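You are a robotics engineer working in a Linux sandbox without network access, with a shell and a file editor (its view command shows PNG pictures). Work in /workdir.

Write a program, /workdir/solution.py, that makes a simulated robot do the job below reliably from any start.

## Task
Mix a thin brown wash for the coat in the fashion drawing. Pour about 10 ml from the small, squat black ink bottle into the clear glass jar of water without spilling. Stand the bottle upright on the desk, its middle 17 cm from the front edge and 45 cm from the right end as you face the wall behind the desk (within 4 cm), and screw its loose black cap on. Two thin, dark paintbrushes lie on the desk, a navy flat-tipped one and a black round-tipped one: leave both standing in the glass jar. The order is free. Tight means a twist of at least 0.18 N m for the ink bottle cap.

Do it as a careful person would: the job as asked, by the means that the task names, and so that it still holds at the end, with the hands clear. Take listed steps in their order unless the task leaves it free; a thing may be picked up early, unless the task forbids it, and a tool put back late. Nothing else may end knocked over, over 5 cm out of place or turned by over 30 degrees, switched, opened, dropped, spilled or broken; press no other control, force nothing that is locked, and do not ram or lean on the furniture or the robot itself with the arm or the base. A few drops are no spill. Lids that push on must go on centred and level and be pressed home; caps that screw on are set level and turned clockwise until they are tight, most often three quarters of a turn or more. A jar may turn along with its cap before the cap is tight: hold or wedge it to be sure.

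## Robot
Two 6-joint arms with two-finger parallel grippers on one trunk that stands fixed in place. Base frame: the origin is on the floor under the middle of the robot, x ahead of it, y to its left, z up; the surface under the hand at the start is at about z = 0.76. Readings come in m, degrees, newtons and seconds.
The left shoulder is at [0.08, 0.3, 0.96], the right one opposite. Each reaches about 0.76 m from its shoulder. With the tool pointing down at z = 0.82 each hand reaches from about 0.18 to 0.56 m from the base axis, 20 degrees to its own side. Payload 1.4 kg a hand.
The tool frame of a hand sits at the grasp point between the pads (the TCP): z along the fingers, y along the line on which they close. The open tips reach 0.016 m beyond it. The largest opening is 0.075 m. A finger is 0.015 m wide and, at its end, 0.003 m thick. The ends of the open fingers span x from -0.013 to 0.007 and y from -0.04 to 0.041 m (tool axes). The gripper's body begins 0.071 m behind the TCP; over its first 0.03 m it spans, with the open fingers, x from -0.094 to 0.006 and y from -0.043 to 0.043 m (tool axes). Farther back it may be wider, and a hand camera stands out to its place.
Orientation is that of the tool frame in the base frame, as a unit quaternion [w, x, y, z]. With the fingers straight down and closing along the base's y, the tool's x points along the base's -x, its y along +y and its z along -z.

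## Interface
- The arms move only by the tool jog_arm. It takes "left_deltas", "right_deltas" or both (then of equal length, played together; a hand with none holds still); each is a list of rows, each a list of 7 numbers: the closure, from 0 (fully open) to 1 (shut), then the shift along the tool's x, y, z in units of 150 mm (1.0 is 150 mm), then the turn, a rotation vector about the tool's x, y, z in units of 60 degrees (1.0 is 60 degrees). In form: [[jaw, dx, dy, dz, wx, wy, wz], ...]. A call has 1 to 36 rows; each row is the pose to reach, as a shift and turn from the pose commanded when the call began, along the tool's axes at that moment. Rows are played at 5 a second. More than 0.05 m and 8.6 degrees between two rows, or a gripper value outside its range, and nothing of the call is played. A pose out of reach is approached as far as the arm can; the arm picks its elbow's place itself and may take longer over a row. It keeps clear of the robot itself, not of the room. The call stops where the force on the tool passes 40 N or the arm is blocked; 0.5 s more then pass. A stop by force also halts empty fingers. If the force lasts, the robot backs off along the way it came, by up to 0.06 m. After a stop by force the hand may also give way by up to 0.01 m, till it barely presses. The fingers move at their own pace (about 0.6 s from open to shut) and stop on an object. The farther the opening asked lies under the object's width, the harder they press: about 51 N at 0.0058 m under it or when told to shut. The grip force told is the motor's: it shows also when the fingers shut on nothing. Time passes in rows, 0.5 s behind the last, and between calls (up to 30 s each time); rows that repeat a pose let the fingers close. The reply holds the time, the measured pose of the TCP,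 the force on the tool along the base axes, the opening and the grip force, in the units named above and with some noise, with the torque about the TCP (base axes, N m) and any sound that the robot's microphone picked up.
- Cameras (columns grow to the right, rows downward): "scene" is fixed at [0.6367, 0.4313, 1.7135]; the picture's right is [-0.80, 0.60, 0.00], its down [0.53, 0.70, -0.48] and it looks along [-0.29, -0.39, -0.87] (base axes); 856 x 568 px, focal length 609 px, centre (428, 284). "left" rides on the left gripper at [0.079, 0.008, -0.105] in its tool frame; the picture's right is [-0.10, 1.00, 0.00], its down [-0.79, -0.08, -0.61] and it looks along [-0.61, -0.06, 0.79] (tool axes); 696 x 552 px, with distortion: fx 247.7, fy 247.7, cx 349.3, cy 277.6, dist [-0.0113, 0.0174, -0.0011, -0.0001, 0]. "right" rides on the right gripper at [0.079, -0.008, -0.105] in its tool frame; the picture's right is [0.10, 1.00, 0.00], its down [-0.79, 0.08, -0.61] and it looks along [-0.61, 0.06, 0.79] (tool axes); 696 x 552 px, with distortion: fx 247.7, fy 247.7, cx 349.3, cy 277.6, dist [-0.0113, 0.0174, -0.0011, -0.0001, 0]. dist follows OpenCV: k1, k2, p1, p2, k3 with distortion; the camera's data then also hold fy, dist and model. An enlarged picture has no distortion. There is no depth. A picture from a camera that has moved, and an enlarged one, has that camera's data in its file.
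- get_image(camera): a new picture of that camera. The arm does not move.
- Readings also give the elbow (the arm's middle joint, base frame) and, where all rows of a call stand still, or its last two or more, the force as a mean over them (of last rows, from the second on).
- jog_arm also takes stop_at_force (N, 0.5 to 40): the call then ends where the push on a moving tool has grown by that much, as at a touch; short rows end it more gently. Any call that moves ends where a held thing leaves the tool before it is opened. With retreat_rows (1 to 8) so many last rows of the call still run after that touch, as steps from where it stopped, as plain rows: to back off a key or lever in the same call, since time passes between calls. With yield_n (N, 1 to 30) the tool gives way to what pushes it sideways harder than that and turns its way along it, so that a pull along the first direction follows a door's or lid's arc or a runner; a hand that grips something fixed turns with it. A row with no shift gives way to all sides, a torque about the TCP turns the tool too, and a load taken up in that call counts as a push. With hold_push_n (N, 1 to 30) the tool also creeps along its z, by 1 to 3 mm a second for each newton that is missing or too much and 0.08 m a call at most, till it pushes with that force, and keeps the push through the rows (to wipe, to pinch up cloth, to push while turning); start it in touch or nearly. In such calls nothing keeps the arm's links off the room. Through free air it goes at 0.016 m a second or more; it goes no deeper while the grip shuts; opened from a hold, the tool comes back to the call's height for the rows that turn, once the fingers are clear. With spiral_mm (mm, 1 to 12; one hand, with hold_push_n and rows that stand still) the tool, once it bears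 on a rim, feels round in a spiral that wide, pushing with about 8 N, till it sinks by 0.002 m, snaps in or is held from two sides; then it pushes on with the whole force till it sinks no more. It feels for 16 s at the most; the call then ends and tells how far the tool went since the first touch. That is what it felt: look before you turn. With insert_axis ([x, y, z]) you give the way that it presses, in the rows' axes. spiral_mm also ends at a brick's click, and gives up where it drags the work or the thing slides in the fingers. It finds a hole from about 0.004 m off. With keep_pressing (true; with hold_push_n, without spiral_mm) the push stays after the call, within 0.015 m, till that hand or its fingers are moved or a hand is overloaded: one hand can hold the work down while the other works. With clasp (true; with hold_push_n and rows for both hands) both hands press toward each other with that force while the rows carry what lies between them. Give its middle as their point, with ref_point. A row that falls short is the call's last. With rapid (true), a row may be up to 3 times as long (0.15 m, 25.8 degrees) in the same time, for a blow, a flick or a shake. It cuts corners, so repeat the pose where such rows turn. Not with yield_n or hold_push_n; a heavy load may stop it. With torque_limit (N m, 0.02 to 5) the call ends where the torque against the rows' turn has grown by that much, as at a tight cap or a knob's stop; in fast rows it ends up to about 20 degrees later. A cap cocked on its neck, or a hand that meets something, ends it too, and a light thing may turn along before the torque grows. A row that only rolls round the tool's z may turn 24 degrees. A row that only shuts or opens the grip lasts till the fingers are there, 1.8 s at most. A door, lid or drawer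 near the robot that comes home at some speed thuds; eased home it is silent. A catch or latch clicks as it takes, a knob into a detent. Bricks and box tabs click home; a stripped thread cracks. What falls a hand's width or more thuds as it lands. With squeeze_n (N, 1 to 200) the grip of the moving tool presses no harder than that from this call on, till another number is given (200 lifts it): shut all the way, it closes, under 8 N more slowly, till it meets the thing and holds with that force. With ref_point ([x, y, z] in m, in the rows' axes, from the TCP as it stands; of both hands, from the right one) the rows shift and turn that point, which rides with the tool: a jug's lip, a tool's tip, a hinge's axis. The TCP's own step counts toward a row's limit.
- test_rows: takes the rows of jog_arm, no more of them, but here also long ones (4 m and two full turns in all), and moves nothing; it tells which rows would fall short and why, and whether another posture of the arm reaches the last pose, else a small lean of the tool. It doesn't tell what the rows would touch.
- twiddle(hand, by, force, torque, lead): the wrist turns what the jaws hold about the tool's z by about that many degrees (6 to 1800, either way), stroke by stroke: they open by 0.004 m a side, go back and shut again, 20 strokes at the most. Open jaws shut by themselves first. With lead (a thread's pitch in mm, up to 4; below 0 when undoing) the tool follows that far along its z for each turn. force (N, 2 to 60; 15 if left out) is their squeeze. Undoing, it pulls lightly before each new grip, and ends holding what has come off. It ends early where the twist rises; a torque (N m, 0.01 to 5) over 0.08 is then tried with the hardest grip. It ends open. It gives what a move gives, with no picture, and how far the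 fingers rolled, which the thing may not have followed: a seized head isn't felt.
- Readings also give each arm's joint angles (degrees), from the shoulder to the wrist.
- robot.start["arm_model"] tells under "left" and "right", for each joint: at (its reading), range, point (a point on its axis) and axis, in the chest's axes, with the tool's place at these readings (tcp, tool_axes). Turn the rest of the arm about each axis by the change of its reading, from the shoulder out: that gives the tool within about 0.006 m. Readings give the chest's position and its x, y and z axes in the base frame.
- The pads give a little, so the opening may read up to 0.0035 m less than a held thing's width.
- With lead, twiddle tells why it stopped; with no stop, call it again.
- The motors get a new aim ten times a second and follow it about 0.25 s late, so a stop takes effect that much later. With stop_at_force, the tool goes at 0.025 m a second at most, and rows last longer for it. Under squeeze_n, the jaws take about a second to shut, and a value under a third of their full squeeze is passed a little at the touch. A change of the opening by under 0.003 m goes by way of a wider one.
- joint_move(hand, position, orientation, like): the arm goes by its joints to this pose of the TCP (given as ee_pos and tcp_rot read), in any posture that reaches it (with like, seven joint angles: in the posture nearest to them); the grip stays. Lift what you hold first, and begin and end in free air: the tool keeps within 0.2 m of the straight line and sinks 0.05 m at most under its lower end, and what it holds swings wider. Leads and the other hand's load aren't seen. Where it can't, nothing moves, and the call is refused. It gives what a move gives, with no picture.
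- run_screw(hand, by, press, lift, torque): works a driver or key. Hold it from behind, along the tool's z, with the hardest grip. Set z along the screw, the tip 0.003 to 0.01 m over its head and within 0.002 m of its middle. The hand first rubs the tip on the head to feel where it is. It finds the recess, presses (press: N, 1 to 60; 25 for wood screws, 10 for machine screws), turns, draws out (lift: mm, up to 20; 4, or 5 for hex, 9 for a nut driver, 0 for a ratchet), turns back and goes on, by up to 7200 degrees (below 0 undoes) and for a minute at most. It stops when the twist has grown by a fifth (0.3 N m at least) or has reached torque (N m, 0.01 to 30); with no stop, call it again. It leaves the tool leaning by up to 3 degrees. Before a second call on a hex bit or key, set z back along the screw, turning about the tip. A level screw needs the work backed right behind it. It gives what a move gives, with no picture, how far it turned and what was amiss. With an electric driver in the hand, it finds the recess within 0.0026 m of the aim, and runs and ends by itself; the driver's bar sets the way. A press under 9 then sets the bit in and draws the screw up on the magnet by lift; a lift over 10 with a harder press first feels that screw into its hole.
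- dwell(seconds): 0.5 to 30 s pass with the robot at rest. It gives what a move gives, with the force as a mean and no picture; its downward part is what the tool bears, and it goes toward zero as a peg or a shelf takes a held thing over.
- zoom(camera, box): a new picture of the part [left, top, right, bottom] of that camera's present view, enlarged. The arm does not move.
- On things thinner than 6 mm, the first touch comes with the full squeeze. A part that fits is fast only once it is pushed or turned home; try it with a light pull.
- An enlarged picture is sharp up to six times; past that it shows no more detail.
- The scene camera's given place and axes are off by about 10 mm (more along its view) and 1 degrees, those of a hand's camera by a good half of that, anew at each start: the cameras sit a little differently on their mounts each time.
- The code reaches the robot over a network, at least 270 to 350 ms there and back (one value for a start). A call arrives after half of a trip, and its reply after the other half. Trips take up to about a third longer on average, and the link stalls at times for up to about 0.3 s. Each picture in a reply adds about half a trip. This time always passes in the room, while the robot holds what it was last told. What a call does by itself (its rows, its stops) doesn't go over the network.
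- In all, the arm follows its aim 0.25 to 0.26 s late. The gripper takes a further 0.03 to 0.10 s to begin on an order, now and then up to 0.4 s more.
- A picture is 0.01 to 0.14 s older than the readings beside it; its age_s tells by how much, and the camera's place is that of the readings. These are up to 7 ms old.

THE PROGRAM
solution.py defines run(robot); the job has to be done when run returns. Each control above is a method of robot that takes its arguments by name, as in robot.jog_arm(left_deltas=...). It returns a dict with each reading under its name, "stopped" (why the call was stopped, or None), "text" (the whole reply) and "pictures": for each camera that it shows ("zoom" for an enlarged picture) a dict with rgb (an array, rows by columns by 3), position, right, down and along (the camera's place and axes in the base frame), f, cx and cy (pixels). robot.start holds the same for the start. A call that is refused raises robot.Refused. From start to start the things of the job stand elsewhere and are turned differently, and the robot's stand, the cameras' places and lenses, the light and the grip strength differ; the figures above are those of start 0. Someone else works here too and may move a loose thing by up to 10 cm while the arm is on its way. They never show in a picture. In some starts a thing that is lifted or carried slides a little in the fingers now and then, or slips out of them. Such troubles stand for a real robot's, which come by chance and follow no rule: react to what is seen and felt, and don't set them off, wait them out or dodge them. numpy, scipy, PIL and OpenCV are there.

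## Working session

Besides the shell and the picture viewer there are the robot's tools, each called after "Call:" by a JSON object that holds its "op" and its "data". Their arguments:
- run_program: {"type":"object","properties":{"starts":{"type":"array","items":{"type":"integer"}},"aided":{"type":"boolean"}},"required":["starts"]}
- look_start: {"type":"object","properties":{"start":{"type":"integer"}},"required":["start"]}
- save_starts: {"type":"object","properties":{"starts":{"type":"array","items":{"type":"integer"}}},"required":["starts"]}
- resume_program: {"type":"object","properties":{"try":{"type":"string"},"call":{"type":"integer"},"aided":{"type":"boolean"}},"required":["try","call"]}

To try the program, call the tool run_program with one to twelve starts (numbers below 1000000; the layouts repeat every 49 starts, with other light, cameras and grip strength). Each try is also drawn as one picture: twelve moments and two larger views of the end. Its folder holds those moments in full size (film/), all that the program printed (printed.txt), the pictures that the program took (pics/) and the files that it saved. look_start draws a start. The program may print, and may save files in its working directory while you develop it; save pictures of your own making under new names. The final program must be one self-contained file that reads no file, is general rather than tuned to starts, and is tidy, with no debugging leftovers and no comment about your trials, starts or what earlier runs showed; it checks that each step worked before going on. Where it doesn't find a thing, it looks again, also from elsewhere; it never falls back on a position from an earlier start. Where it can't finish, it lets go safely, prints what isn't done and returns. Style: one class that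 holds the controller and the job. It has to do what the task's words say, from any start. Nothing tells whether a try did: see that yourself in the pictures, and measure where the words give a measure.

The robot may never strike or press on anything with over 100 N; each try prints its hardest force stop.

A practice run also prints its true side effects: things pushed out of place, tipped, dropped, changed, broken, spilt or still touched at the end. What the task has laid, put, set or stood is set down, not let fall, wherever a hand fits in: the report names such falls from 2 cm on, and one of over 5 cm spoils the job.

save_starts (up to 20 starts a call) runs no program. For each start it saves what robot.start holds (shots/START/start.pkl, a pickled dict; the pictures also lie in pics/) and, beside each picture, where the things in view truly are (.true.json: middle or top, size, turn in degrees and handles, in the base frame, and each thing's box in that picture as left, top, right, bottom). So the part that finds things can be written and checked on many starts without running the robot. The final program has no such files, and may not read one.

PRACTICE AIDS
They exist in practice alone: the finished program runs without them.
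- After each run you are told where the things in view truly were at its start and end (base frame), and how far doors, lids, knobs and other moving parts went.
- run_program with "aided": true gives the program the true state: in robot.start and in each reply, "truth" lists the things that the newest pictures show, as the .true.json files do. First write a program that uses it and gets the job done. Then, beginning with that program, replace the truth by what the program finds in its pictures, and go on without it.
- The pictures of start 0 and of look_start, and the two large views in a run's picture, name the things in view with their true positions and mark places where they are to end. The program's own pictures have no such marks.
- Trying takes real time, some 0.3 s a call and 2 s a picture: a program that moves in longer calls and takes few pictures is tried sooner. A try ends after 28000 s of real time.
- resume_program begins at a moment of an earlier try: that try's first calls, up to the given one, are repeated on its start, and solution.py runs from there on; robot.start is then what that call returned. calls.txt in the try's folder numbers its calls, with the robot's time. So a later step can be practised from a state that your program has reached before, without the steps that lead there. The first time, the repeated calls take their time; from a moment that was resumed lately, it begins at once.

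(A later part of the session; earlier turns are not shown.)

```bash
cd /workdir && cat src/70_handle*
```

```text
    # ------------------------------------------------------------ keeping track of the things

    def note(self, name, T):
        """Records where a thing stands or lies; None takes it off the desk."""
        self.where.pop(name, None)
        self.posts.pop(name, None)
        if T is not None:
            self.where[name] = T
            if name in POSTS:
                self.posts[name] = (T[:3, 3], *POSTS[name])
        for brush, stand in self.standing.items() if name == 'jar' and T is not None else ():
            for k, point in enumerate(apply(T @ stand, np.linspace(0.12, BRUSHES[brush][3], 5)[:, None] * EZ)):
                self.posts[brush, k] = (point, 0.007, point[2])

    def place(self, name):
        """Where a thing is; the desk is searched again if that is not known."""
        if name not in self.where:
            self.look_around()
        if name not in self.where:
            raise RuntimeError(f'the {name} is not to be seen')
        return self.where[name][:3, 3]

    def shape(self, name):
        if name in BRUSHES:
            return rod(*BRUSHES[name][1:3])
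        return CAP if name == 'cap' else CAPPED if 'cap on' in self.done else BOTTLE

    def find_water(self, views, near=None):
        """The middle of the water's surface in the jar, near a place or anywhere."""
        plan = search_plan(self.desk, 0.002, near)
        water = find_inky_water(views, plan, self.level) if self.pours else None
        return find_clear_water(views, plan, self.level, near) if water is None else water

    def note_water(self, water):
        self.level = self.level or water[2]
        self.water = on_desk(water, self.level - DESK)
        self.note('jar', pose(p=on_desk(water)))

    def take_stock(self, views):
        """Finds the things that the job still needs, and maps the clutter around them."""
        self.where.clear()
        for near in [None] if self.water is None else [self.water, None]:
            water = self.find_water(views, near)
            if water is not None:
                self.note_water(water)
                break
        hiding = [(self.place('jar'), JAR_RADIUS + 0.003, self.level + 0.003)] if 'jar' in self.where else []
        bottle = find_bottle(views, search_plan(self.desk, 0.002), self.shape('bottle'), hiding)
        if bottle is not None:
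            self.note('bottle', pose(p=bottle))
            hiding.append(self.posts['bottle'])
        if 'cap on' not in self.done:
            self.note('cap', find_cap(views, search_plan(self.desk, 0.001), hiding))
        lying_about = [name for name in BRUSHES if f'{name} in the jar' not in self.done]
        for name, T in find_brushes(views, search_plan(self.desk, 0.001, depth=0.44), lying_about, hiding).items():
            self.note(name, T)
        bare, known = from_above(views, self.plan, 0.004, ('desk',), hiding)
        x, y = (self.plan.points @ axis - self.desk[:3, 3] @ axis for axis in self.desk[:3, :2].T)
        clutter = ndimage.binary_opening((bare < 0.5) & known)
        for centre, radius, _ in self.posts.values():
            clutter &= np.linalg.norm(self.plan.points - centre, axis=-1) > 1.2 * radius
        self.gaps = ndimage.distance_transform_edt(~clutter & (x > 0) & (y > 0)).astype(np.float32) * self.plan.step
        self.floor = LOW_FLOOR

    def look_around(self):
        """Searches the desk with all three cameras."""
        self.park_both('right')
        self.floor = HIGH_FLOOR
        views = self.scene_tiles()
        for hand in SIDE:
            views += self.tour(hand, 5)
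            self.park(hand)
        self.take_stock(views)

    def observe(self, hand, points, taken, facing=EZ):
        """A free hand's picture of points, past the other arm, from another side than those taken and about facing
        the plane with a given normal; None if the hand gets no view of them."""
        n, point = 30000, points.mean(0)
        R = leaning(self.random.uniform(-180, 180, n), self.random.uniform(-20, 80, n))
        sight = unit(np.c_[self.random.normal(0, 1, (n, 2)), -np.ones(n)])
        far = 0.2 + 0.4 * self.random.random(n) ** 2
        poses = pose(R, point - far[:, None] * sight - R @ self.mount(hand)[:3, 3])
        seen = apply(inv(poses @ self.mount(hand)), point)
        centred = (np.abs(seen[:, 0]) < 0.7 * seen[:, 2]) & (np.abs(seen[:, 1] / seen[:, 2] + 0.45) < 0.25)
        poses, sight, far = poses[centred], sight[centred], far[centred]
        score = self.ease(hand, poses[:, None], least=0.03)
        centres, radii = self.screen(OTHER[hand])
        for k in np.nonzero(score > -9)[0]:
            ways, offsets = unit(point - far[k] * sight[k] - points), centres - points[:, None]
            along = np.maximum((offsets * ways[:, None]).sum(-1, keepdims=True), 0)
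            score[k] += 8 * min((np.linalg.norm(offsets - along * ways[:, None], axis=-1) > radii).all(1).mean(), 0.85)
        score += 4 * np.minimum(np.abs(sight @ facing), 0.8) - 8 * np.maximum(far, 0.28)
        for view in taken:
            score += 3 * np.minimum(np.linalg.norm(sight - unit(point - view.T[:3, 3]), axis=1), 0.6)
        if score.max() < -50:
            return None
        self.travel(hand, poses[np.argmax(score)])
        self.call('dwell', seconds=0.5)
        return self.look(hand)

    def pictures(self, helper, points, facing=EZ):
        """Ever more enlarged pictures that show points, not edge-on: the scene camera's, then a free hand's."""
        middle, taken, views = points.mean(0), [], []
        for camera in ('scene', helper, helper):
            if camera == 'scene' or self.observe(helper, points, taken, facing):
                view = self.zoom(camera, around(middle, 0.14), 140)
                self.park(helper)
                taken += filter(None, [view])
                if view and shown(view, points).mean() > 0.7 and abs(unit(view.T[:3, 3] - middle) @ facing) > 0.33:
                    views.append(view)
                    yield views

    def jar_pictures(self, helper):
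        return self.pictures(helper, on_desk(self.place('jar'), self.level - DESK) + WATER_EDGE)

    def unmoved(self, water):
        return water is not None and np.linalg.norm((water - self.water)[:2]) < 0.007

    def jar_seen(self, helper):
        """Whether the jar shows where it stood, under a hand that is at work over it."""
        return any(self.unmoved(self.find_water(views, self.water)) for views in self.jar_pictures(helper))

    def jar_in_place(self, helper):
        """Looks whether the jar still stands where it did; if it has been moved, its new place is noted."""
        views = []
        for views in self.jar_pictures(helper):
            water = self.find_water(views, self.water)
            if self.unmoved(water):
                return True
            if water is not None and len(views) > 1:
                self.note_water(water)
                return False
        if views:
            raise RuntimeError('the jar is not where it was')
        return True

    def close_up(self, hand, name, T, spread, reach=0.006):
        """A thing's pose as a hand's camera shows it enlarged; None if it is not about there."""
        balls = COVERS[name]
        corners = np.concatenate([around(apply(T, along * EZ), radius + 0.015) for along, radius in balls])
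        view = self.zoom(hand, corners, 116)
        if view is None:
            return None
        T, support = fit_shape([view], T, self.shape(name), spread, reach, least=0.25)
        return T if support > 0.35 else None

    def recheck(self, hand, name):
        """Measures a thing on the desk anew from close by."""
        before = self.where[name]
        T = self.close_up(hand, name, before, (3, 0, 0, 0, 4, 1) if name in BRUSHES else (0, 0, 0, 5, 5, 1.5))
        if T is None or np.linalg.norm((T - before)[:3, 3]) > 0.012:
            raise RuntimeError(f'the {name} is not where it was')
        self.note(name, T)

    # ------------------------------------------------------------ choosing poses

    def ease(self, hand, poses, opening=None, ignore=(), least=0.002, **options):
        """How comfortably an arm takes every pose of each row, up to 2; far below zero where it cannot."""
        q = self.solve(hand, poses)
        joints = joint_room(q).min(1)
        room, good = np.full(len(q), -1.0), joints > 2
        if good.any():
            each = self.room(hand, q[good].reshape(-1, 6), opening, ignore, **options)
            room[good] = each.reshape(good.sum(), -1).min(1)
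        return np.where(room > least, np.minimum(joints / 15, 1) + np.minimum(room / (least + 0.023), 1), -99)

    def gap(self, points, ignore=()):
        """The free room on the desk around points."""
        gap = sample(self.gaps, cells(self.plan, points))
        for name, (centre, radius, _) in self.posts.items():
            if name not in ignore:
                gap = np.minimum(gap, np.linalg.norm((points - centre)[..., :2], axis=-1) - radius)
        return gap

    def grasps(self, name, leans, rolls=(0,)):
        """Tool poses for taking a thing off the desk, from all sides; for a brush also rolled about it."""
        place, T = self.place(name), self.where[name]
        if name in BRUSHES:
            back, lean, roll, along = grid((0, 180), leans, rolls, np.linspace(0.05, BRUSHES[name][2] - 0.014, 7))
            R = rot(T[:3, 2], roll) @ leaning(heading_of(T[:3, 2]) + back, lean)
            return pinches(on_desk(apply(T, along[:, None] * EZ), 0.002), R)
        R = leaning(*grid(np.arange(-180, 180, 5), leans))
        return pinches(on_desk(place, 0.003), R) if name == 'cap' else pose(R, on_desk(place, 0.018) - R @ PAD)

    def best_grasp(self, hand, name, poses):
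        """The score of the best grasp, and that grasp; fingers that would come down on clutter count against it."""
        opening = WIDTHS[name] + CLEARANCE
        points = apply(poses, finger_points(opening))
        low = points[..., 2] < DESK + 0.011
        crowded = (low * np.clip(1 - self.gap(points, [name]) / 0.003, 0, 1)).sum(1) / np.maximum(low.sum(1), 1)
        score = self.ease(hand, np.stack([poses, hover(poses)], 1), opening, ('desk', 'other', name))
        score -= 6 * np.abs(poses[:, 2, 1]) if name in BRUSHES else 4 * crowded
        elbow = np.nan_to_num(self.solve(hand, poses)[:, 2])
        score -= np.maximum(45 - elbow, 0) / 4               # a straight elbow has no reach to spare
        return score.max(), poses[np.argmax(score)]

    def best_stand(self, hand, held, spots, bonus):
        """The score of the best way to put a thing down, and the tool's pose for it. The bonus rates each spot
        with the thing turned by each of the headings; other free spots are second best, the nearer the better."""
        others = self.free_spots(held.name)
        bonus = np.concatenate([np.broadcast_to(b.reshape(len(b), -1), (len(b), len(HEADINGS))).ravel()
                                for b in (bonus - bonus.max(), -5 - 8 * cdist(others, spots).min(1))])
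        poses = placings(np.r_[spots, others]) @ held.rest @ inv(held.T)
        gap = self.gap(apply(poses @ held.T, COVERS[held.name][:, :1] * EZ), [held.name]) - COVERS[held.name][:, 1]
        rough = np.where(gap.min(1) > 0.002, np.minimum(joint_room(self.solve(hand, poses)) / 15, 1) + bonus, -99)
        rough[joint_room(self.solve(hand, hover(poses))) < 2] = -99
        best = np.argsort(-rough)[:400]
        score = self.ease(hand, np.stack([poses[best], hover(poses[best])], 1), WIDTHS[held.name] + 0.02,
                          ('desk', 'other', held.name), loaded=False)
        score += np.where(rough[best] > -50, bonus[best] + np.minimum(gap[best].min(1) / 0.02, 1), -99)
        return score.max(), poses[best[np.argmax(score)]]

    def free_spots(self, name):
        """Spots on the desk with room for a thing, on a grid through the bottle's goal."""
        local = GOAL + np.stack(grid(np.arange(-5, 12), np.arange(-20, 40), [0]), -1) * 0.02
        spots = apply(self.desk, local)
        reach = cdist(spots[:, :2], [shoulder(hand)[:2] for hand in SIDE]).min(1)
        return spots[(self.gap(spots, [name]) > 0.035) & (reach < 0.6)]

    def sweeps(self, hand, spots):
        """For a hand that turns a cap over each spot: the heading to begin at, and how far it can turn from there."""
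        headings = heading_of(spots - shoulder(hand))[:, None] + np.arange(105, -106, -15)
        poses = pose(leaning(headings, 0 * headings), spots[:, None] + 0.058 * EZ).reshape(-1, 4, 4)
        free = self.ease(hand, np.stack([poses, shifted(poses, 0.09 * EZ)], 1), 0.045, ('bottle', 'cap', 'other'),
                         0.012, loaded=False).reshape(headings.shape) > 0
        runs = free.astype(int)
        for k in range(runs.shape[1] - 2, -1, -1):
            runs[:, k] *= 1 + runs[:, k + 1]
        return headings[np.arange(len(spots)), runs.argmax(1)], 15.0 * (runs.max(1) - 1)

    def working_spots(self, hand, name):
        """Spots where a hand can work on a thing from above, and how good they are."""
        spots = self.free_spots(name)
        reach = np.linalg.norm((spots - shoulder(hand))[:, :2], axis=1)
        spots, reach = spots[reach < 0.5], reach[reach < 0.5]
        bonus = self.sweeps(hand, spots)[1] / 70 - 5 * np.abs(reach - 0.37) if len(spots) else reach
        for other in {'bottle', 'cap'} & set(self.where) - {name}:
            bonus += 10 * np.minimum(np.linalg.norm(spots - self.place(other), axis=1) - 0.16, 0)
        return spots[bonus > 1], bonus[bonus > 1]

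    # ------------------------------------------------------------ taking and leaving

    @staticmethod
    def grasped(name, T, tool, rest=None):
        """The record of a thing in the hand: its pose in the tool frame, and how it would rest at the origin."""
        held = between_pads(inv(tool) @ T)
        if rest is None:
            x = unit(np.cross(tool[:3, 1], T[:3, 2]))
            rest = pose(np.c_[x, np.cross(T[:3, 2], x), T[:3, 2]], T[2, 3] * EZ)
        return SimpleNamespace(name=name, T=held, reached=WIDTHS[name], rest=rest)

    def shut(self, hand, name, width):
        """Shuts the fingers on a thing of a known width."""
        reached = self.grip(hand, 0, SQUEEZES[name], 7)
        if not max(width - 0.005, 0.0008) < reached < width + 0.003:
            self.grip(hand, min(width + 0.012, OPEN))
            raise RuntimeError(f'the {hand} hand has missed the {name}')

    def hold(self, hand, name, T, rest=None):
        """Takes hold of a thing at T; rest is its pose on the desk, if it is not lying there now."""
        self.shut(hand, name, WIDTHS[name])
        self.held[hand] = self.grasped(name, T, self.tcp(hand), rest)
        self.held[hand].reached = self.opening(hand)

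    def holding(self, hand):
        """Whether a hand still has what it took."""
        if self.held[hand] and self.opening(hand) < max(0.4 * self.held[hand].reached, self.held[hand].reached - 0.008):
            self.held[hand] = None
        return self.held[hand] is not None

    def check_hold(self, hand):
        name = self.held[hand].name
        if not self.holding(hand):
            raise RuntimeError(f'the {name} has slipped out of the {hand} hand')

    def measure_held(self, hand):
        """Sees how far the bottle or the cap has slid between the fingers; tells whether it showed."""
        self.check_hold(hand)
        held = self.held[hand]
        if held.name in BRUSHES:
            return False
        T = self.close_up(hand, held.name, self.tcp(hand) @ held.T, (0.3, 0.3, 0, 4, 0.5, 4), 0.008)
        if T is not None:
            held.T = pose(held.T[:3, :3], apply(inv(self.tcp(hand)), T[:3, 3]))
        return T is not None

    def approach(self, hand, name, grasp, opening, wait=None):
        """Brings a hand near a thing on the desk and looks again; gives the grasp as the thing then lies."""
        relative, wait = inv(self.where[name]) @ grasp, hover(grasp) if wait is None else wait
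        self.jaw[hand] = opening
        self.travel(hand, wait)
        self.settle(hand, wait, 0.003)
        self.look(hand)
        self.recheck(hand, name)
        return self.where[name] @ relative

    def close_in(self, hand, name, grasp, opening):
        """Brings the open fingers to either side of a thing on the desk."""
        relative = inv(self.where[name]) @ grasp
        self.shift(hand, shifted(self.approach(hand, name, grasp, opening), 0.004 * EZ), tolerance=0.0012)
        if name not in BRUSHES:
            self.recheck(hand, name)
        self.shift(hand, self.where[name] @ relative, 0.15, tolerance=0.0008, point=TIP * EZ)

    def pick(self, hand, name, grasp):
        """Takes a thing off the desk; gives its pose in the tool frame as it was before the lift."""
        self.park(OTHER[hand])
        self.jar_in_place(OTHER[hand])
        self.close_in(hand, name, grasp, WIDTHS[name] + CLEARANCE)
        if name in BRUSHES:                                  # so thin that the fingers have to touch the desk
            self.bear_down(hand, 2.5)
        self.hold(hand, name, self.where[name])
        self.ease_off(hand)
        self.note(name, None)
        self.measure_held(hand)
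        seat = self.held[hand].T
        self.shift(hand, lifted(self.tcp(hand)), 0.3)
        self.check_hold(hand)
        return seat

    def put(self, hand, spots, bonus):
        """Sets what a hand holds down on the best of the spots, or near them, and draws the hand back."""
        held = self.held[hand]
        score, T = self.best_stand(hand, held, spots, bonus)
        if score < -50:
            raise RuntimeError(f'the {hand} hand finds no place for the {held.name}')
        self.travel(hand, lifted(T), level=held.name == 'bottle', speed=0.7)
        before = held.T
        self.measure_held(hand)
        T = T @ before @ inv(held.T)
        self.shift(hand, shifted(T, 0.005 * EZ), 0.3, tolerance=0.0015)
        self.shift(hand, shifted(T, -0.001 * EZ), 0.1)
        self.bear_down(hand, 4)
        self.bear_down(hand, 0.5)
        self.check_hold(hand)
        rest = self.tcp(hand) @ held.T
        self.let_go(hand)
        self.note(held.name, shifted(pose(rot(EZ, heading_of(rest[:3, 1]) - heading_of(held.rest[:3, 1]))) @ held.rest,
                                     rest[:3, 3] * (1, 1, 0)))
        self.shift(hand, hover(self.tcp(hand)))
        self.recheck(hand, held.name)

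    def carry(self, name, spots, bonus):
        """Brings a thing to the best of the spots that a hand can take it to, or nearer to them."""
        if not len(spots):
            raise RuntimeError(f'there is no free place for the {name}')
        plans = [(-99, None, None)]
        for hand, lean in product(SIDE, (0, 15, 30, 42, 49, 54)):
            score, grasp = self.best_grasp(hand, name, self.grasps(name, [lean], (0, -5, 5)))
            if score > -9:
                score += self.best_stand(hand, self.grasped(name, self.where[name], grasp), spots, bonus)[0]
                plans.append((score - lean / 100, hand, grasp))
        score, hand, grasp = max(plans, key=lambda plan: plan[0])
        if score < -50:
            raise RuntimeError(f'the {name} cannot be brought to its place')
        self.pick(hand, name, grasp)
        self.put(hand, spots, bonus)

    def bear_down(self, hand, force):
        """Changes the force with which a hand presses down; it eases off where it has got to."""
        aim = self.aim[hand] if force > self.press[hand] else self.joints(hand)
        self.send(hand, [aim] * (3 + int(abs(force - self.press[hand]) / 4)), press=force)

    def ease_off(self, hand):
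        if self.press[hand]:
            self.bear_down(hand, 0)

    def let_go(self, hand):
        self.grip(hand, WIDTHS[self.held[hand].name] + 0.02, rows=4)
        self.held[hand] = None
        self.ease_off(hand)

    def shift(self, hand, T, speed=0.4, **options):
        stopped = self.slide(hand, T, speed, **options)
        if stopped:
            raise RuntimeError(f'the {hand} hand was stopped: {stopped}')
```

```bash
cd /workdir && cat src/50_control*
```

```text
class InkWash:
    """The controller and the job."""

    def __init__(self, robot):
        self.robot = robot
        self.now = robot.start
        self.errors = {hand: ERROR_MEAN.copy() for hand in SIDE}
        self.aim = {hand: self.joints(hand) for hand in SIDE}
        self.press = {hand: 0.0 for hand in SIDE}
        self.command = dict(self.aim)                        # the aim and the lead for the press together
        self.adrift = {hand: True for hand in SIDE}          # whether the command is only guessed
        self.slack = {hand: 0.0 for hand in SIDE}
        self.jaw = {hand: OPEN for hand in SIDE}
        self.held = {hand: None for hand in SIDE}            # a thing's name and its pose in the tool frame
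        self.random = np.random.default_rng(0)
        self.lenses = robot.start['pictures']
        self.scene = make_view(self.lenses['scene']).T
        self.plan = make_plan((0.1, -0.66), (0.88, 0.66), 0.001)
        self.reference = None
        self.fixes = []                                      # where hand cameras were located against the desk
        self.tips = {}
        self.desk = None
        self.posts = {}                                      # upright obstacles: centre, radius, top
        self.floor = HIGH_FLOOR
        self.where = {}                                      # the poses of the things on the desk
        self.level = None                                    # the height of the water's surface
        self.water = None                                    # where its middle was last seen
        self.standing = {}                                   # the poses of the brushes in the jar, from its foot
        self.gaps = None                                     # the distance to clutter, on the grid
        self.done = set()
        self.pours = 0
        self.turned = 0                                      # how far the cap has been screwed on
        self.troubled = False

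    # ------------------------------------------------------------ where the arms are

    def call(self, name, **arguments):
        reply = getattr(self.robot, name)(**arguments)
        if 'left_ee_pos' in reply:
            self.now = reply
        return reply

    def joints(self, hand):
        """The joint readings, sharpened with the finer reading of the TCP."""
        j, s = self.now[hand + '_joint angles'], SIDE[hand]
        q = np.array([-s * j[0], j[1], j[3], j[4], -s * (j[5] - 90), -s * j[6]])
        p = forward(hand, q + np.r_[np.zeros((1, 6)), 0.01 * np.eye(6)])[:, :3, 3]
        J = (p[1:] - p[0]).T / 0.01
        return q + J.T @ np.linalg.solve(J @ J.T + 0.003 ** 2 * np.eye(3), self.now[hand + '_ee_pos'] - p[0])

    def opening(self, hand):
        return self.now[hand + '_opening']

    @staticmethod
    def foot(hand, errors):
        return pose(p=errors[15:] / 1000) @ pivot(turned(errors[12:15]), shoulder(hand))

    def true_chain(self, hand, q, errors=None, slack=None):
        errors = self.errors[hand] if errors is None else errors
        slack = self.slack[hand] if slack is None else slack
        q = q + errors[:6] + sag(hand, q) + np.multiply.outer(slack, np.eye(6)[0])
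        foot = self.foot(hand, errors)
        return [foot @ frame for frame in chain(hand, q)]

    def tcp(self, hand):
        return self.true_chain(hand, self.joints(hand))[-1]

    def mount(self, hand, errors=None):
        errors = self.errors[hand] if errors is None else errors
        return camera_mount(hand) @ pose(turned(errors[6:9]), errors[9:12] / 1000)

    def camera(self, hand):
        return self.tcp(hand) @ self.mount(hand)

    def solve(self, hand, T):
        """The joint readings at which the TCP truly is at T."""
        q = inverse(hand, inv(self.foot(hand, self.errors[hand])) @ T)
        return q - self.errors[hand][:6] - sag(hand, q) - self.slack[hand] * np.eye(6)[0]

    # ------------------------------------------------------------ free room

    def load(self, hand, loaded=True):
        """What a hand carries, as balls in the tool frame."""
        if not (loaded and self.held[hand]):
            return np.zeros((0, 4))
        balls = COVERS[self.held[hand].name]
        return np.c_[apply(self.held[hand].T, balls[:, :1] * EZ), balls[:, 1]]

    def balls(self, hand, q, opening=None, loaded=True):
        """Centres and radii of balls that cover a hand's load, the hand and its arm."""
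        own = hand_balls(hand, self.opening(hand) if opening is None else opening)
        return cover(self.true_chain(hand, q), np.r_[self.load(hand, loaded), own])

    def room(self, hand, q, opening=None, ignore=(), loaded=True, other=None):
        """The least distance from an arm to anything, for each set of joint angles. The 'other' arm and posts
        may be ignored by name, the 'desk' as far as fingers and load are concerned, and 'fingers' among themselves."""
        q, opening = np.atleast_2d(q), self.opening(hand) if opening is None else opening
        result = np.full(len(q), -1.0)
        other = self.joints(OTHER[hand]) if other is None else other
        others, other_radii = self.balls(OTHER[hand], other, None, loaded)
        for chunk in np.array_split(np.nonzero(joint_room(q) > 0)[0], 1 + len(q) // 400):
            if not len(chunk):
                continue
            p, radius = self.balls(hand, q[chunk], opening, loaded)
            d = trunk_distance(p)
            near = np.nonzero((d - radius).min(1) < 0.1)[0]
            frames = chain(hand, q[chunk])
            elbow = frames[2][:, None, :3, 3] - shoulder(hand)
            own = slice(-len(ARM_BALLS))
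            out = p[:, own] - shoulder(hand)
            share = np.clip((out * elbow).sum(-1) / (elbow * elbow).sum(-1), -0.3, 1)[..., None]
            d[:, own] = np.minimum(d[:, own], np.linalg.norm(out - share * elbow, axis=-1) - 0.065)
            high = ('desk' in ignore) * (len(self.load(hand, loaded)) + len(finger_points(0)))
            d[:, high:] = np.minimum(d[:, high:], p[:, high:, 2] - self.floor)
            if self.desk is not None:
                local = apply(inv(self.desk), p)
                for box in KEEP_OUT:
                    d = np.minimum(d, box_distance(local, *box))
            for name, post in self.posts.items():
                if name not in ignore:
                    d = np.minimum(d, post_distance(p, *post))
            d = (d - radius).min(-1)
            d[near] = np.minimum(d[near], guard_distance(hand, q[chunk[near]], opening))
            d = np.minimum(d, (inv(frames[0]) @ frames[3])[:, 0, 3] - 0.04)      # the wrist stays ahead of the shoulder
            if 'other' not in ignore:
                sizes = radius[:, None] + other_radii
                sizes[sizes == 0] -= 'fingers' in ignore
                for k in np.nonzero(box_distance(p, others.min(0), others.max(0)).min(-1) < 0.13)[0]:
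                    d[k] = min(d[k], (cdist(p[k], others) - sizes).min() - 0.005)
            result[chunk] = d
        return result

    @staticmethod
    def joint_line(a, b):
        return np.linspace(a, b, 2 + int(np.abs(b - a).max() / 1.5))

    def line(self, hand, A, B):
        steps = max(np.linalg.norm(B[:3, 3] - A[:3, 3]) / 0.005, np.linalg.norm(turn_of(B[:3, :3] @ A[:3, :3].T)) / 2)
        return self.solve(hand, between(A, B, 1 + int(steps)))

    def level_line(self, hand, a, b):
        """A straight line between two sets of joint angles, turning about the vertical the way the joints would."""
        poses = self.true_chain(hand, self.joint_line(a, b))[-1]
        swing = wrap(np.diff(heading_of(poses[:, :3, 1]))).sum()
        middle = pose(rot(EZ, swing / 2) @ poses[0, :3, :3], poses[[0, -1], :3, 3].mean(0))
        return np.r_[self.line(hand, poses[0], middle), self.line(hand, middle, poses[-1])]

    def leeway(self, hand, path):
        """The least room along a path, apart from its ends, near which it may come as close as they are."""
        if joint_room(path).min() <= 0 or np.abs(np.diff(path, axis=0)).max() > 12:
            return -1.0
        room = self.room(hand, path)
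        run = np.r_[0, np.cumsum(np.linalg.norm(np.diff(forward(hand, path)[:, :3, 3], axis=0), axis=1))]
        need = np.minimum(room[0] + 0.15 * run, room[-1] + 0.15 * (run[-1] - run)) - 0.002
        return room[room < need].min(initial=1.0)

    def posture_between(self, a, b):
        return a + (b - a) * self.random.uniform(0, 1, 6) + self.random.normal(0, (15, 12, 12, 20, 15, 25))

    def detours(self, hand, begin, goal):
        """Stops on the way through a narrow place, found by growing a tree of free moves from either end."""
        trees = [[[begin]], [[goal]]]
        for _ in range(1500):
            aim, reached = self.posture_between(begin, goal), []
            for tree in trees:
                stops = min(tree, key=lambda stops: np.abs(stops[-1] - aim).sum())
                line = self.joint_line(stops[-1], aim)
                room = self.room(hand, line)
                count = np.argmin(np.r_[room >= min(room[0], 0.006), False])
                if count > 3:
                    tree.append(stops + [line[count - 1]])
                    if count == len(line):
                        reached.append(tree[-1])
            if len(reached) == 2:
                yield reached[0][1:] + reached[1][-2:0:-1]

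    def route(self, hand, goal, level=False):
        """A free path to the goal's joint angles: low with a load, else above the jar's height if it can be.
        A level one turns the load only about the vertical."""
        begin = self.joints(hand)
        A, B = self.true_chain(hand, begin)[-1], self.true_chain(hand, goal)[-1]

        def join(stops):
            return np.concatenate([self.level_line(hand, a, b) if level else self.joint_line(a, b)
                                   for a, b in zip(stops, stops[1:])])

        def raised(T, q, height, inward):
            to_foot = unit((shoulder(hand) - T[:3, 3]) * (1, 1, 0))
            for more in (0, 0.03, 0.06):
                up = self.solve(hand, shifted(T, max(height - T[2, 3], 0) * EZ + (inward + more) * to_foot))
                if joint_room(up) > 1:
                    return up
            return q

        def options():
            low = self.held[hand] or np.linalg.norm(B[:2, 3] - A[:2, 3]) < 0.08
            for height in DESK + np.array([0, 7, 10, 13, 17, 21, 25] if low else [17, 21, 25, 13, 9, 0]) / 100:
                for inward in (0, 0.04):
                    yield [raised(A, begin, height, inward), raised(B, goal, height, inward)]
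            for _ in range(400 if level else 60):
                height, inward = DESK + self.random.uniform(0.03, 0.24, 2), self.random.uniform(0, 0.08, 2)
                first, last = raised(A, begin, height[0], inward[0]), raised(B, goal, height[1], inward[1])
                if level:
                    halfway = self.true_chain(hand, (first + last) / 2)[-1]
                    R = rot(EZ, heading_of(halfway[:3, 1]) - heading_of(A[:3, 1])) @ A[:3, :3]
                    middle = self.solve(hand, pose(R, halfway[:3, 3] + self.random.normal(0, (0.08, 0.08, 0.03))))
                else:
                    middle = self.posture_between(first, last)
                if joint_room(middle) > 0:
                    yield [first, middle, last]
            if not level:
                yield from self.detours(hand, begin, goal)

        margin, best = 0.012 if self.held[hand] else 0.025, None
        most = np.clip(self.room(hand, [begin, goal]).min() - 0.002, 0, 0.004)
        for k, stops in enumerate(options()):
            path = join([begin, *stops, goal])
            leeway = self.leeway(hand, path)
            if leeway > most:
                most, best = leeway, path
            if best is not None and most >= margin * min(1, 30 / (k + 16)):
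                break
        return best

    # ------------------------------------------------------------ moving

    def send(self, hand, aims, jaws=None, press=None, **options):
        """Plays joint angles as rows. The soft joints are led on by what a load, or pressing down, bends them."""
        if self.adrift[hand]:
            self.anchor(hand)
        aims = np.array(aims)
        jaws = np.full(len(aims), self.jaw[hand]) if jaws is None else jaws
        forces = np.linspace(self.press[hand], self.press[hand] if press is None else press, len(aims) + 1)[1:]
        weight = WEIGHTS.get(self.held[hand].name, 0) if self.held[hand] else 0
        commands = aims + (forces[:, None] - weight) * bending(hand, aims)
        steps = inv(forward(hand, self.command[hand])) @ forward(hand, commands)
        rows = np.c_[1 - np.clip(jaws, 0, OPEN) / OPEN, steps[:, :3, 3] / 0.15, turn_of(steps[:, :3, :3]) / 60]
        before = self.joints(hand)
        reply = self.call('jog_arm', **{hand + '_deltas': rows.tolist()}, **options)
        self.jaw[hand], self.press[hand] = jaws[-1], forces[-1]
        self.aim[hand], self.command[hand] = aims[-1], commands[-1]
        for step in np.diff(np.r_[before[0], aims[2:-4, 0], self.joints(hand)[0]]):
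            self.slack[hand] = float(np.clip(self.slack[hand] - step, -SLACK, SLACK))
        self.adrift[hand] = bool(reply['stopped']) or np.abs(self.lead(hand)).max() > 4 + forces[-1] / 3
        if self.adrift[hand]:
            self.aim[hand] = self.joints(hand)
        return reply

    def lead(self, hand):
        """How far the joints' aim is ahead of them."""
        return self.aim[hand] - self.joints(hand)

    def anchor(self, hand):
        """Makes the commanded pose known again, by commanding the present one outright."""
        q = self.joints(hand)
        T = forward(hand, q)
        x, y, z, w = Rotation.from_matrix(T[:3, :3]).as_quat()
        try:
            self.call('joint_move', hand=hand, position=T[:3, 3].tolist(), orientation=[w, x, y, z])
        except self.robot.Refused:
            pass
        self.aim[hand], self.command[hand], self.press[hand], self.adrift[hand] = q, q, 0.0, False

    def follow(self, hand, path, speed=1.0, **options):
        """Runs along a path of joint angles, easing in and out and leading each joint by its friction."""
        if self.adrift[hand]:
            self.anchor(hand)
        T = forward(hand, path)
        run = np.maximum(np.linalg.norm(np.diff(T[:, :3, 3], axis=0), axis=1) / 0.032,
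                         np.linalg.norm(turn_of(T[1:, :3, :3] @ inv(T[:-1])[:, :3, :3]), axis=1) / 6.5)
        run = np.r_[0, np.cumsum(np.maximum(run, np.abs(np.diff(path, axis=0)).max(1) / 8) + 1e-6)] / speed
        count = int(np.ceil(run[-1])) + 2
        pace = np.minimum(np.minimum(np.arange(1, count + 1), np.arange(count, 0, -1)) / 2.0, 1)
        marks = np.cumsum(pace) / pace.sum() * run[-1]
        stops = np.stack([np.interp(marks, run, path[:, j]) for j in range(6)], -1)
        lead, last, aims = self.lead(hand), path[0].copy(), []
        for q in stops:
            moved = np.abs(q - last) > 0.08
            way = np.sign(q - last)
            kept = np.clip(lead * way, 0.5 * FRICTION, 1.3 * FRICTION)
            lead = np.where(moved, way * np.where(lead * way > 0, kept, 0.75 * FRICTION), lead)
            last = np.where(moved, q, last)
            aims.append(np.clip(q + lead, LIMITS[:, 0] - 3, LIMITS[:, 1]))
        for part in np.array_split(np.array(aims), 1 + (len(aims) - 1) // 36):
            reply = self.send(hand, part, **options)
            if self.adrift[hand]:
                return reply['stopped'] or 'it fell short'
        return None

    def settle(self, hand, T, tolerance=0.0008, point=np.zeros(3)):
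        """Creeps against the joints' friction till a point of the tool is where the pose T has it."""
        for _ in range(7):
            q = self.joints(hand)
            true = self.true_chain(hand, q + np.r_[np.zeros((1, 6)), 0.01 * np.eye(6)])[-1]
            miss = apply(T, point) - apply(true[0], point)
            twist = turn_of(T[:3, :3] @ true[0, :3, :3].T)
            if np.linalg.norm(miss) < tolerance and np.linalg.norm(twist) < 1000 * tolerance:
                break
            J = np.c_[(apply(true[1:], point) - apply(true[0], point)) * 1000,
                      turn_of(true[1:, :3, :3] @ true[0, :3, :3].T) * 0.7].T / 0.01
            lead = self.lead(hand)
            cost = np.full(6, 0.3)
            for _ in range(3):
                step = np.linalg.solve(J.T @ J + np.diag(cost), J.T @ np.r_[miss * 1000, twist * 0.7])
                cost = np.where(step * lead < 0, np.maximum(cost, 2.5), cost)
            way = np.sign(step)
            lead = np.where(np.abs(step) > 0.04, way * np.maximum(lead * way + 0.03, 0.7 * FRICTION) + step, lead)
            lead = np.clip(lead, -1.5 - 2 * FRICTION, 1.5 + 2 * FRICTION)
            if self.send(hand, [np.clip(q + lead, LIMITS[:, 0] - 3, LIMITS[:, 1])])['stopped']:
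                break
        return np.linalg.norm(apply(T, point) - apply(self.tcp(hand), point))

    def travel(self, hand, goal, level=False, speed=1.0):
        """Goes through free room to joint angles or to a pose."""
        goal = self.solve(hand, goal) if np.ndim(goal) == 2 else goal
        path = self.route(hand, goal, level) if joint_room(goal) > 0 else None
        if path is None:
            raise RuntimeError(f'the {hand} hand finds no free way')
        stopped = self.follow(hand, path, speed)
        if stopped:
            raise RuntimeError(f'the {hand} hand was stopped: {stopped}')

    def slide(self, hand, T, speed=0.4, tolerance=None, point=np.zeros(3), **options):
        """Goes straight to a pose nearby; tells why it was stopped, if it was."""
        path = self.line(hand, self.tcp(hand), T)
        if np.isnan(path).any():
            goal = self.solve(hand, T)
            if np.isnan(goal).any():
                raise RuntimeError(f'the {hand} hand cannot reach that far')
            path = self.joint_line(self.joints(hand), goal)
        stopped = self.follow(hand, np.clip(path, LIMITS[:, 0] - 3, LIMITS[:, 1]), speed, **options)
        if tolerance and not stopped:
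            self.settle(hand, T, tolerance, point)
        return stopped

    def grip(self, hand, opening, force=200, rows=3):
        """Opens or shuts the fingers where they are; gives the opening reached."""
        self.send(hand, [self.aim[hand]] * rows, np.full(rows, opening), squeeze_n=force)
        return self.opening(hand)
```

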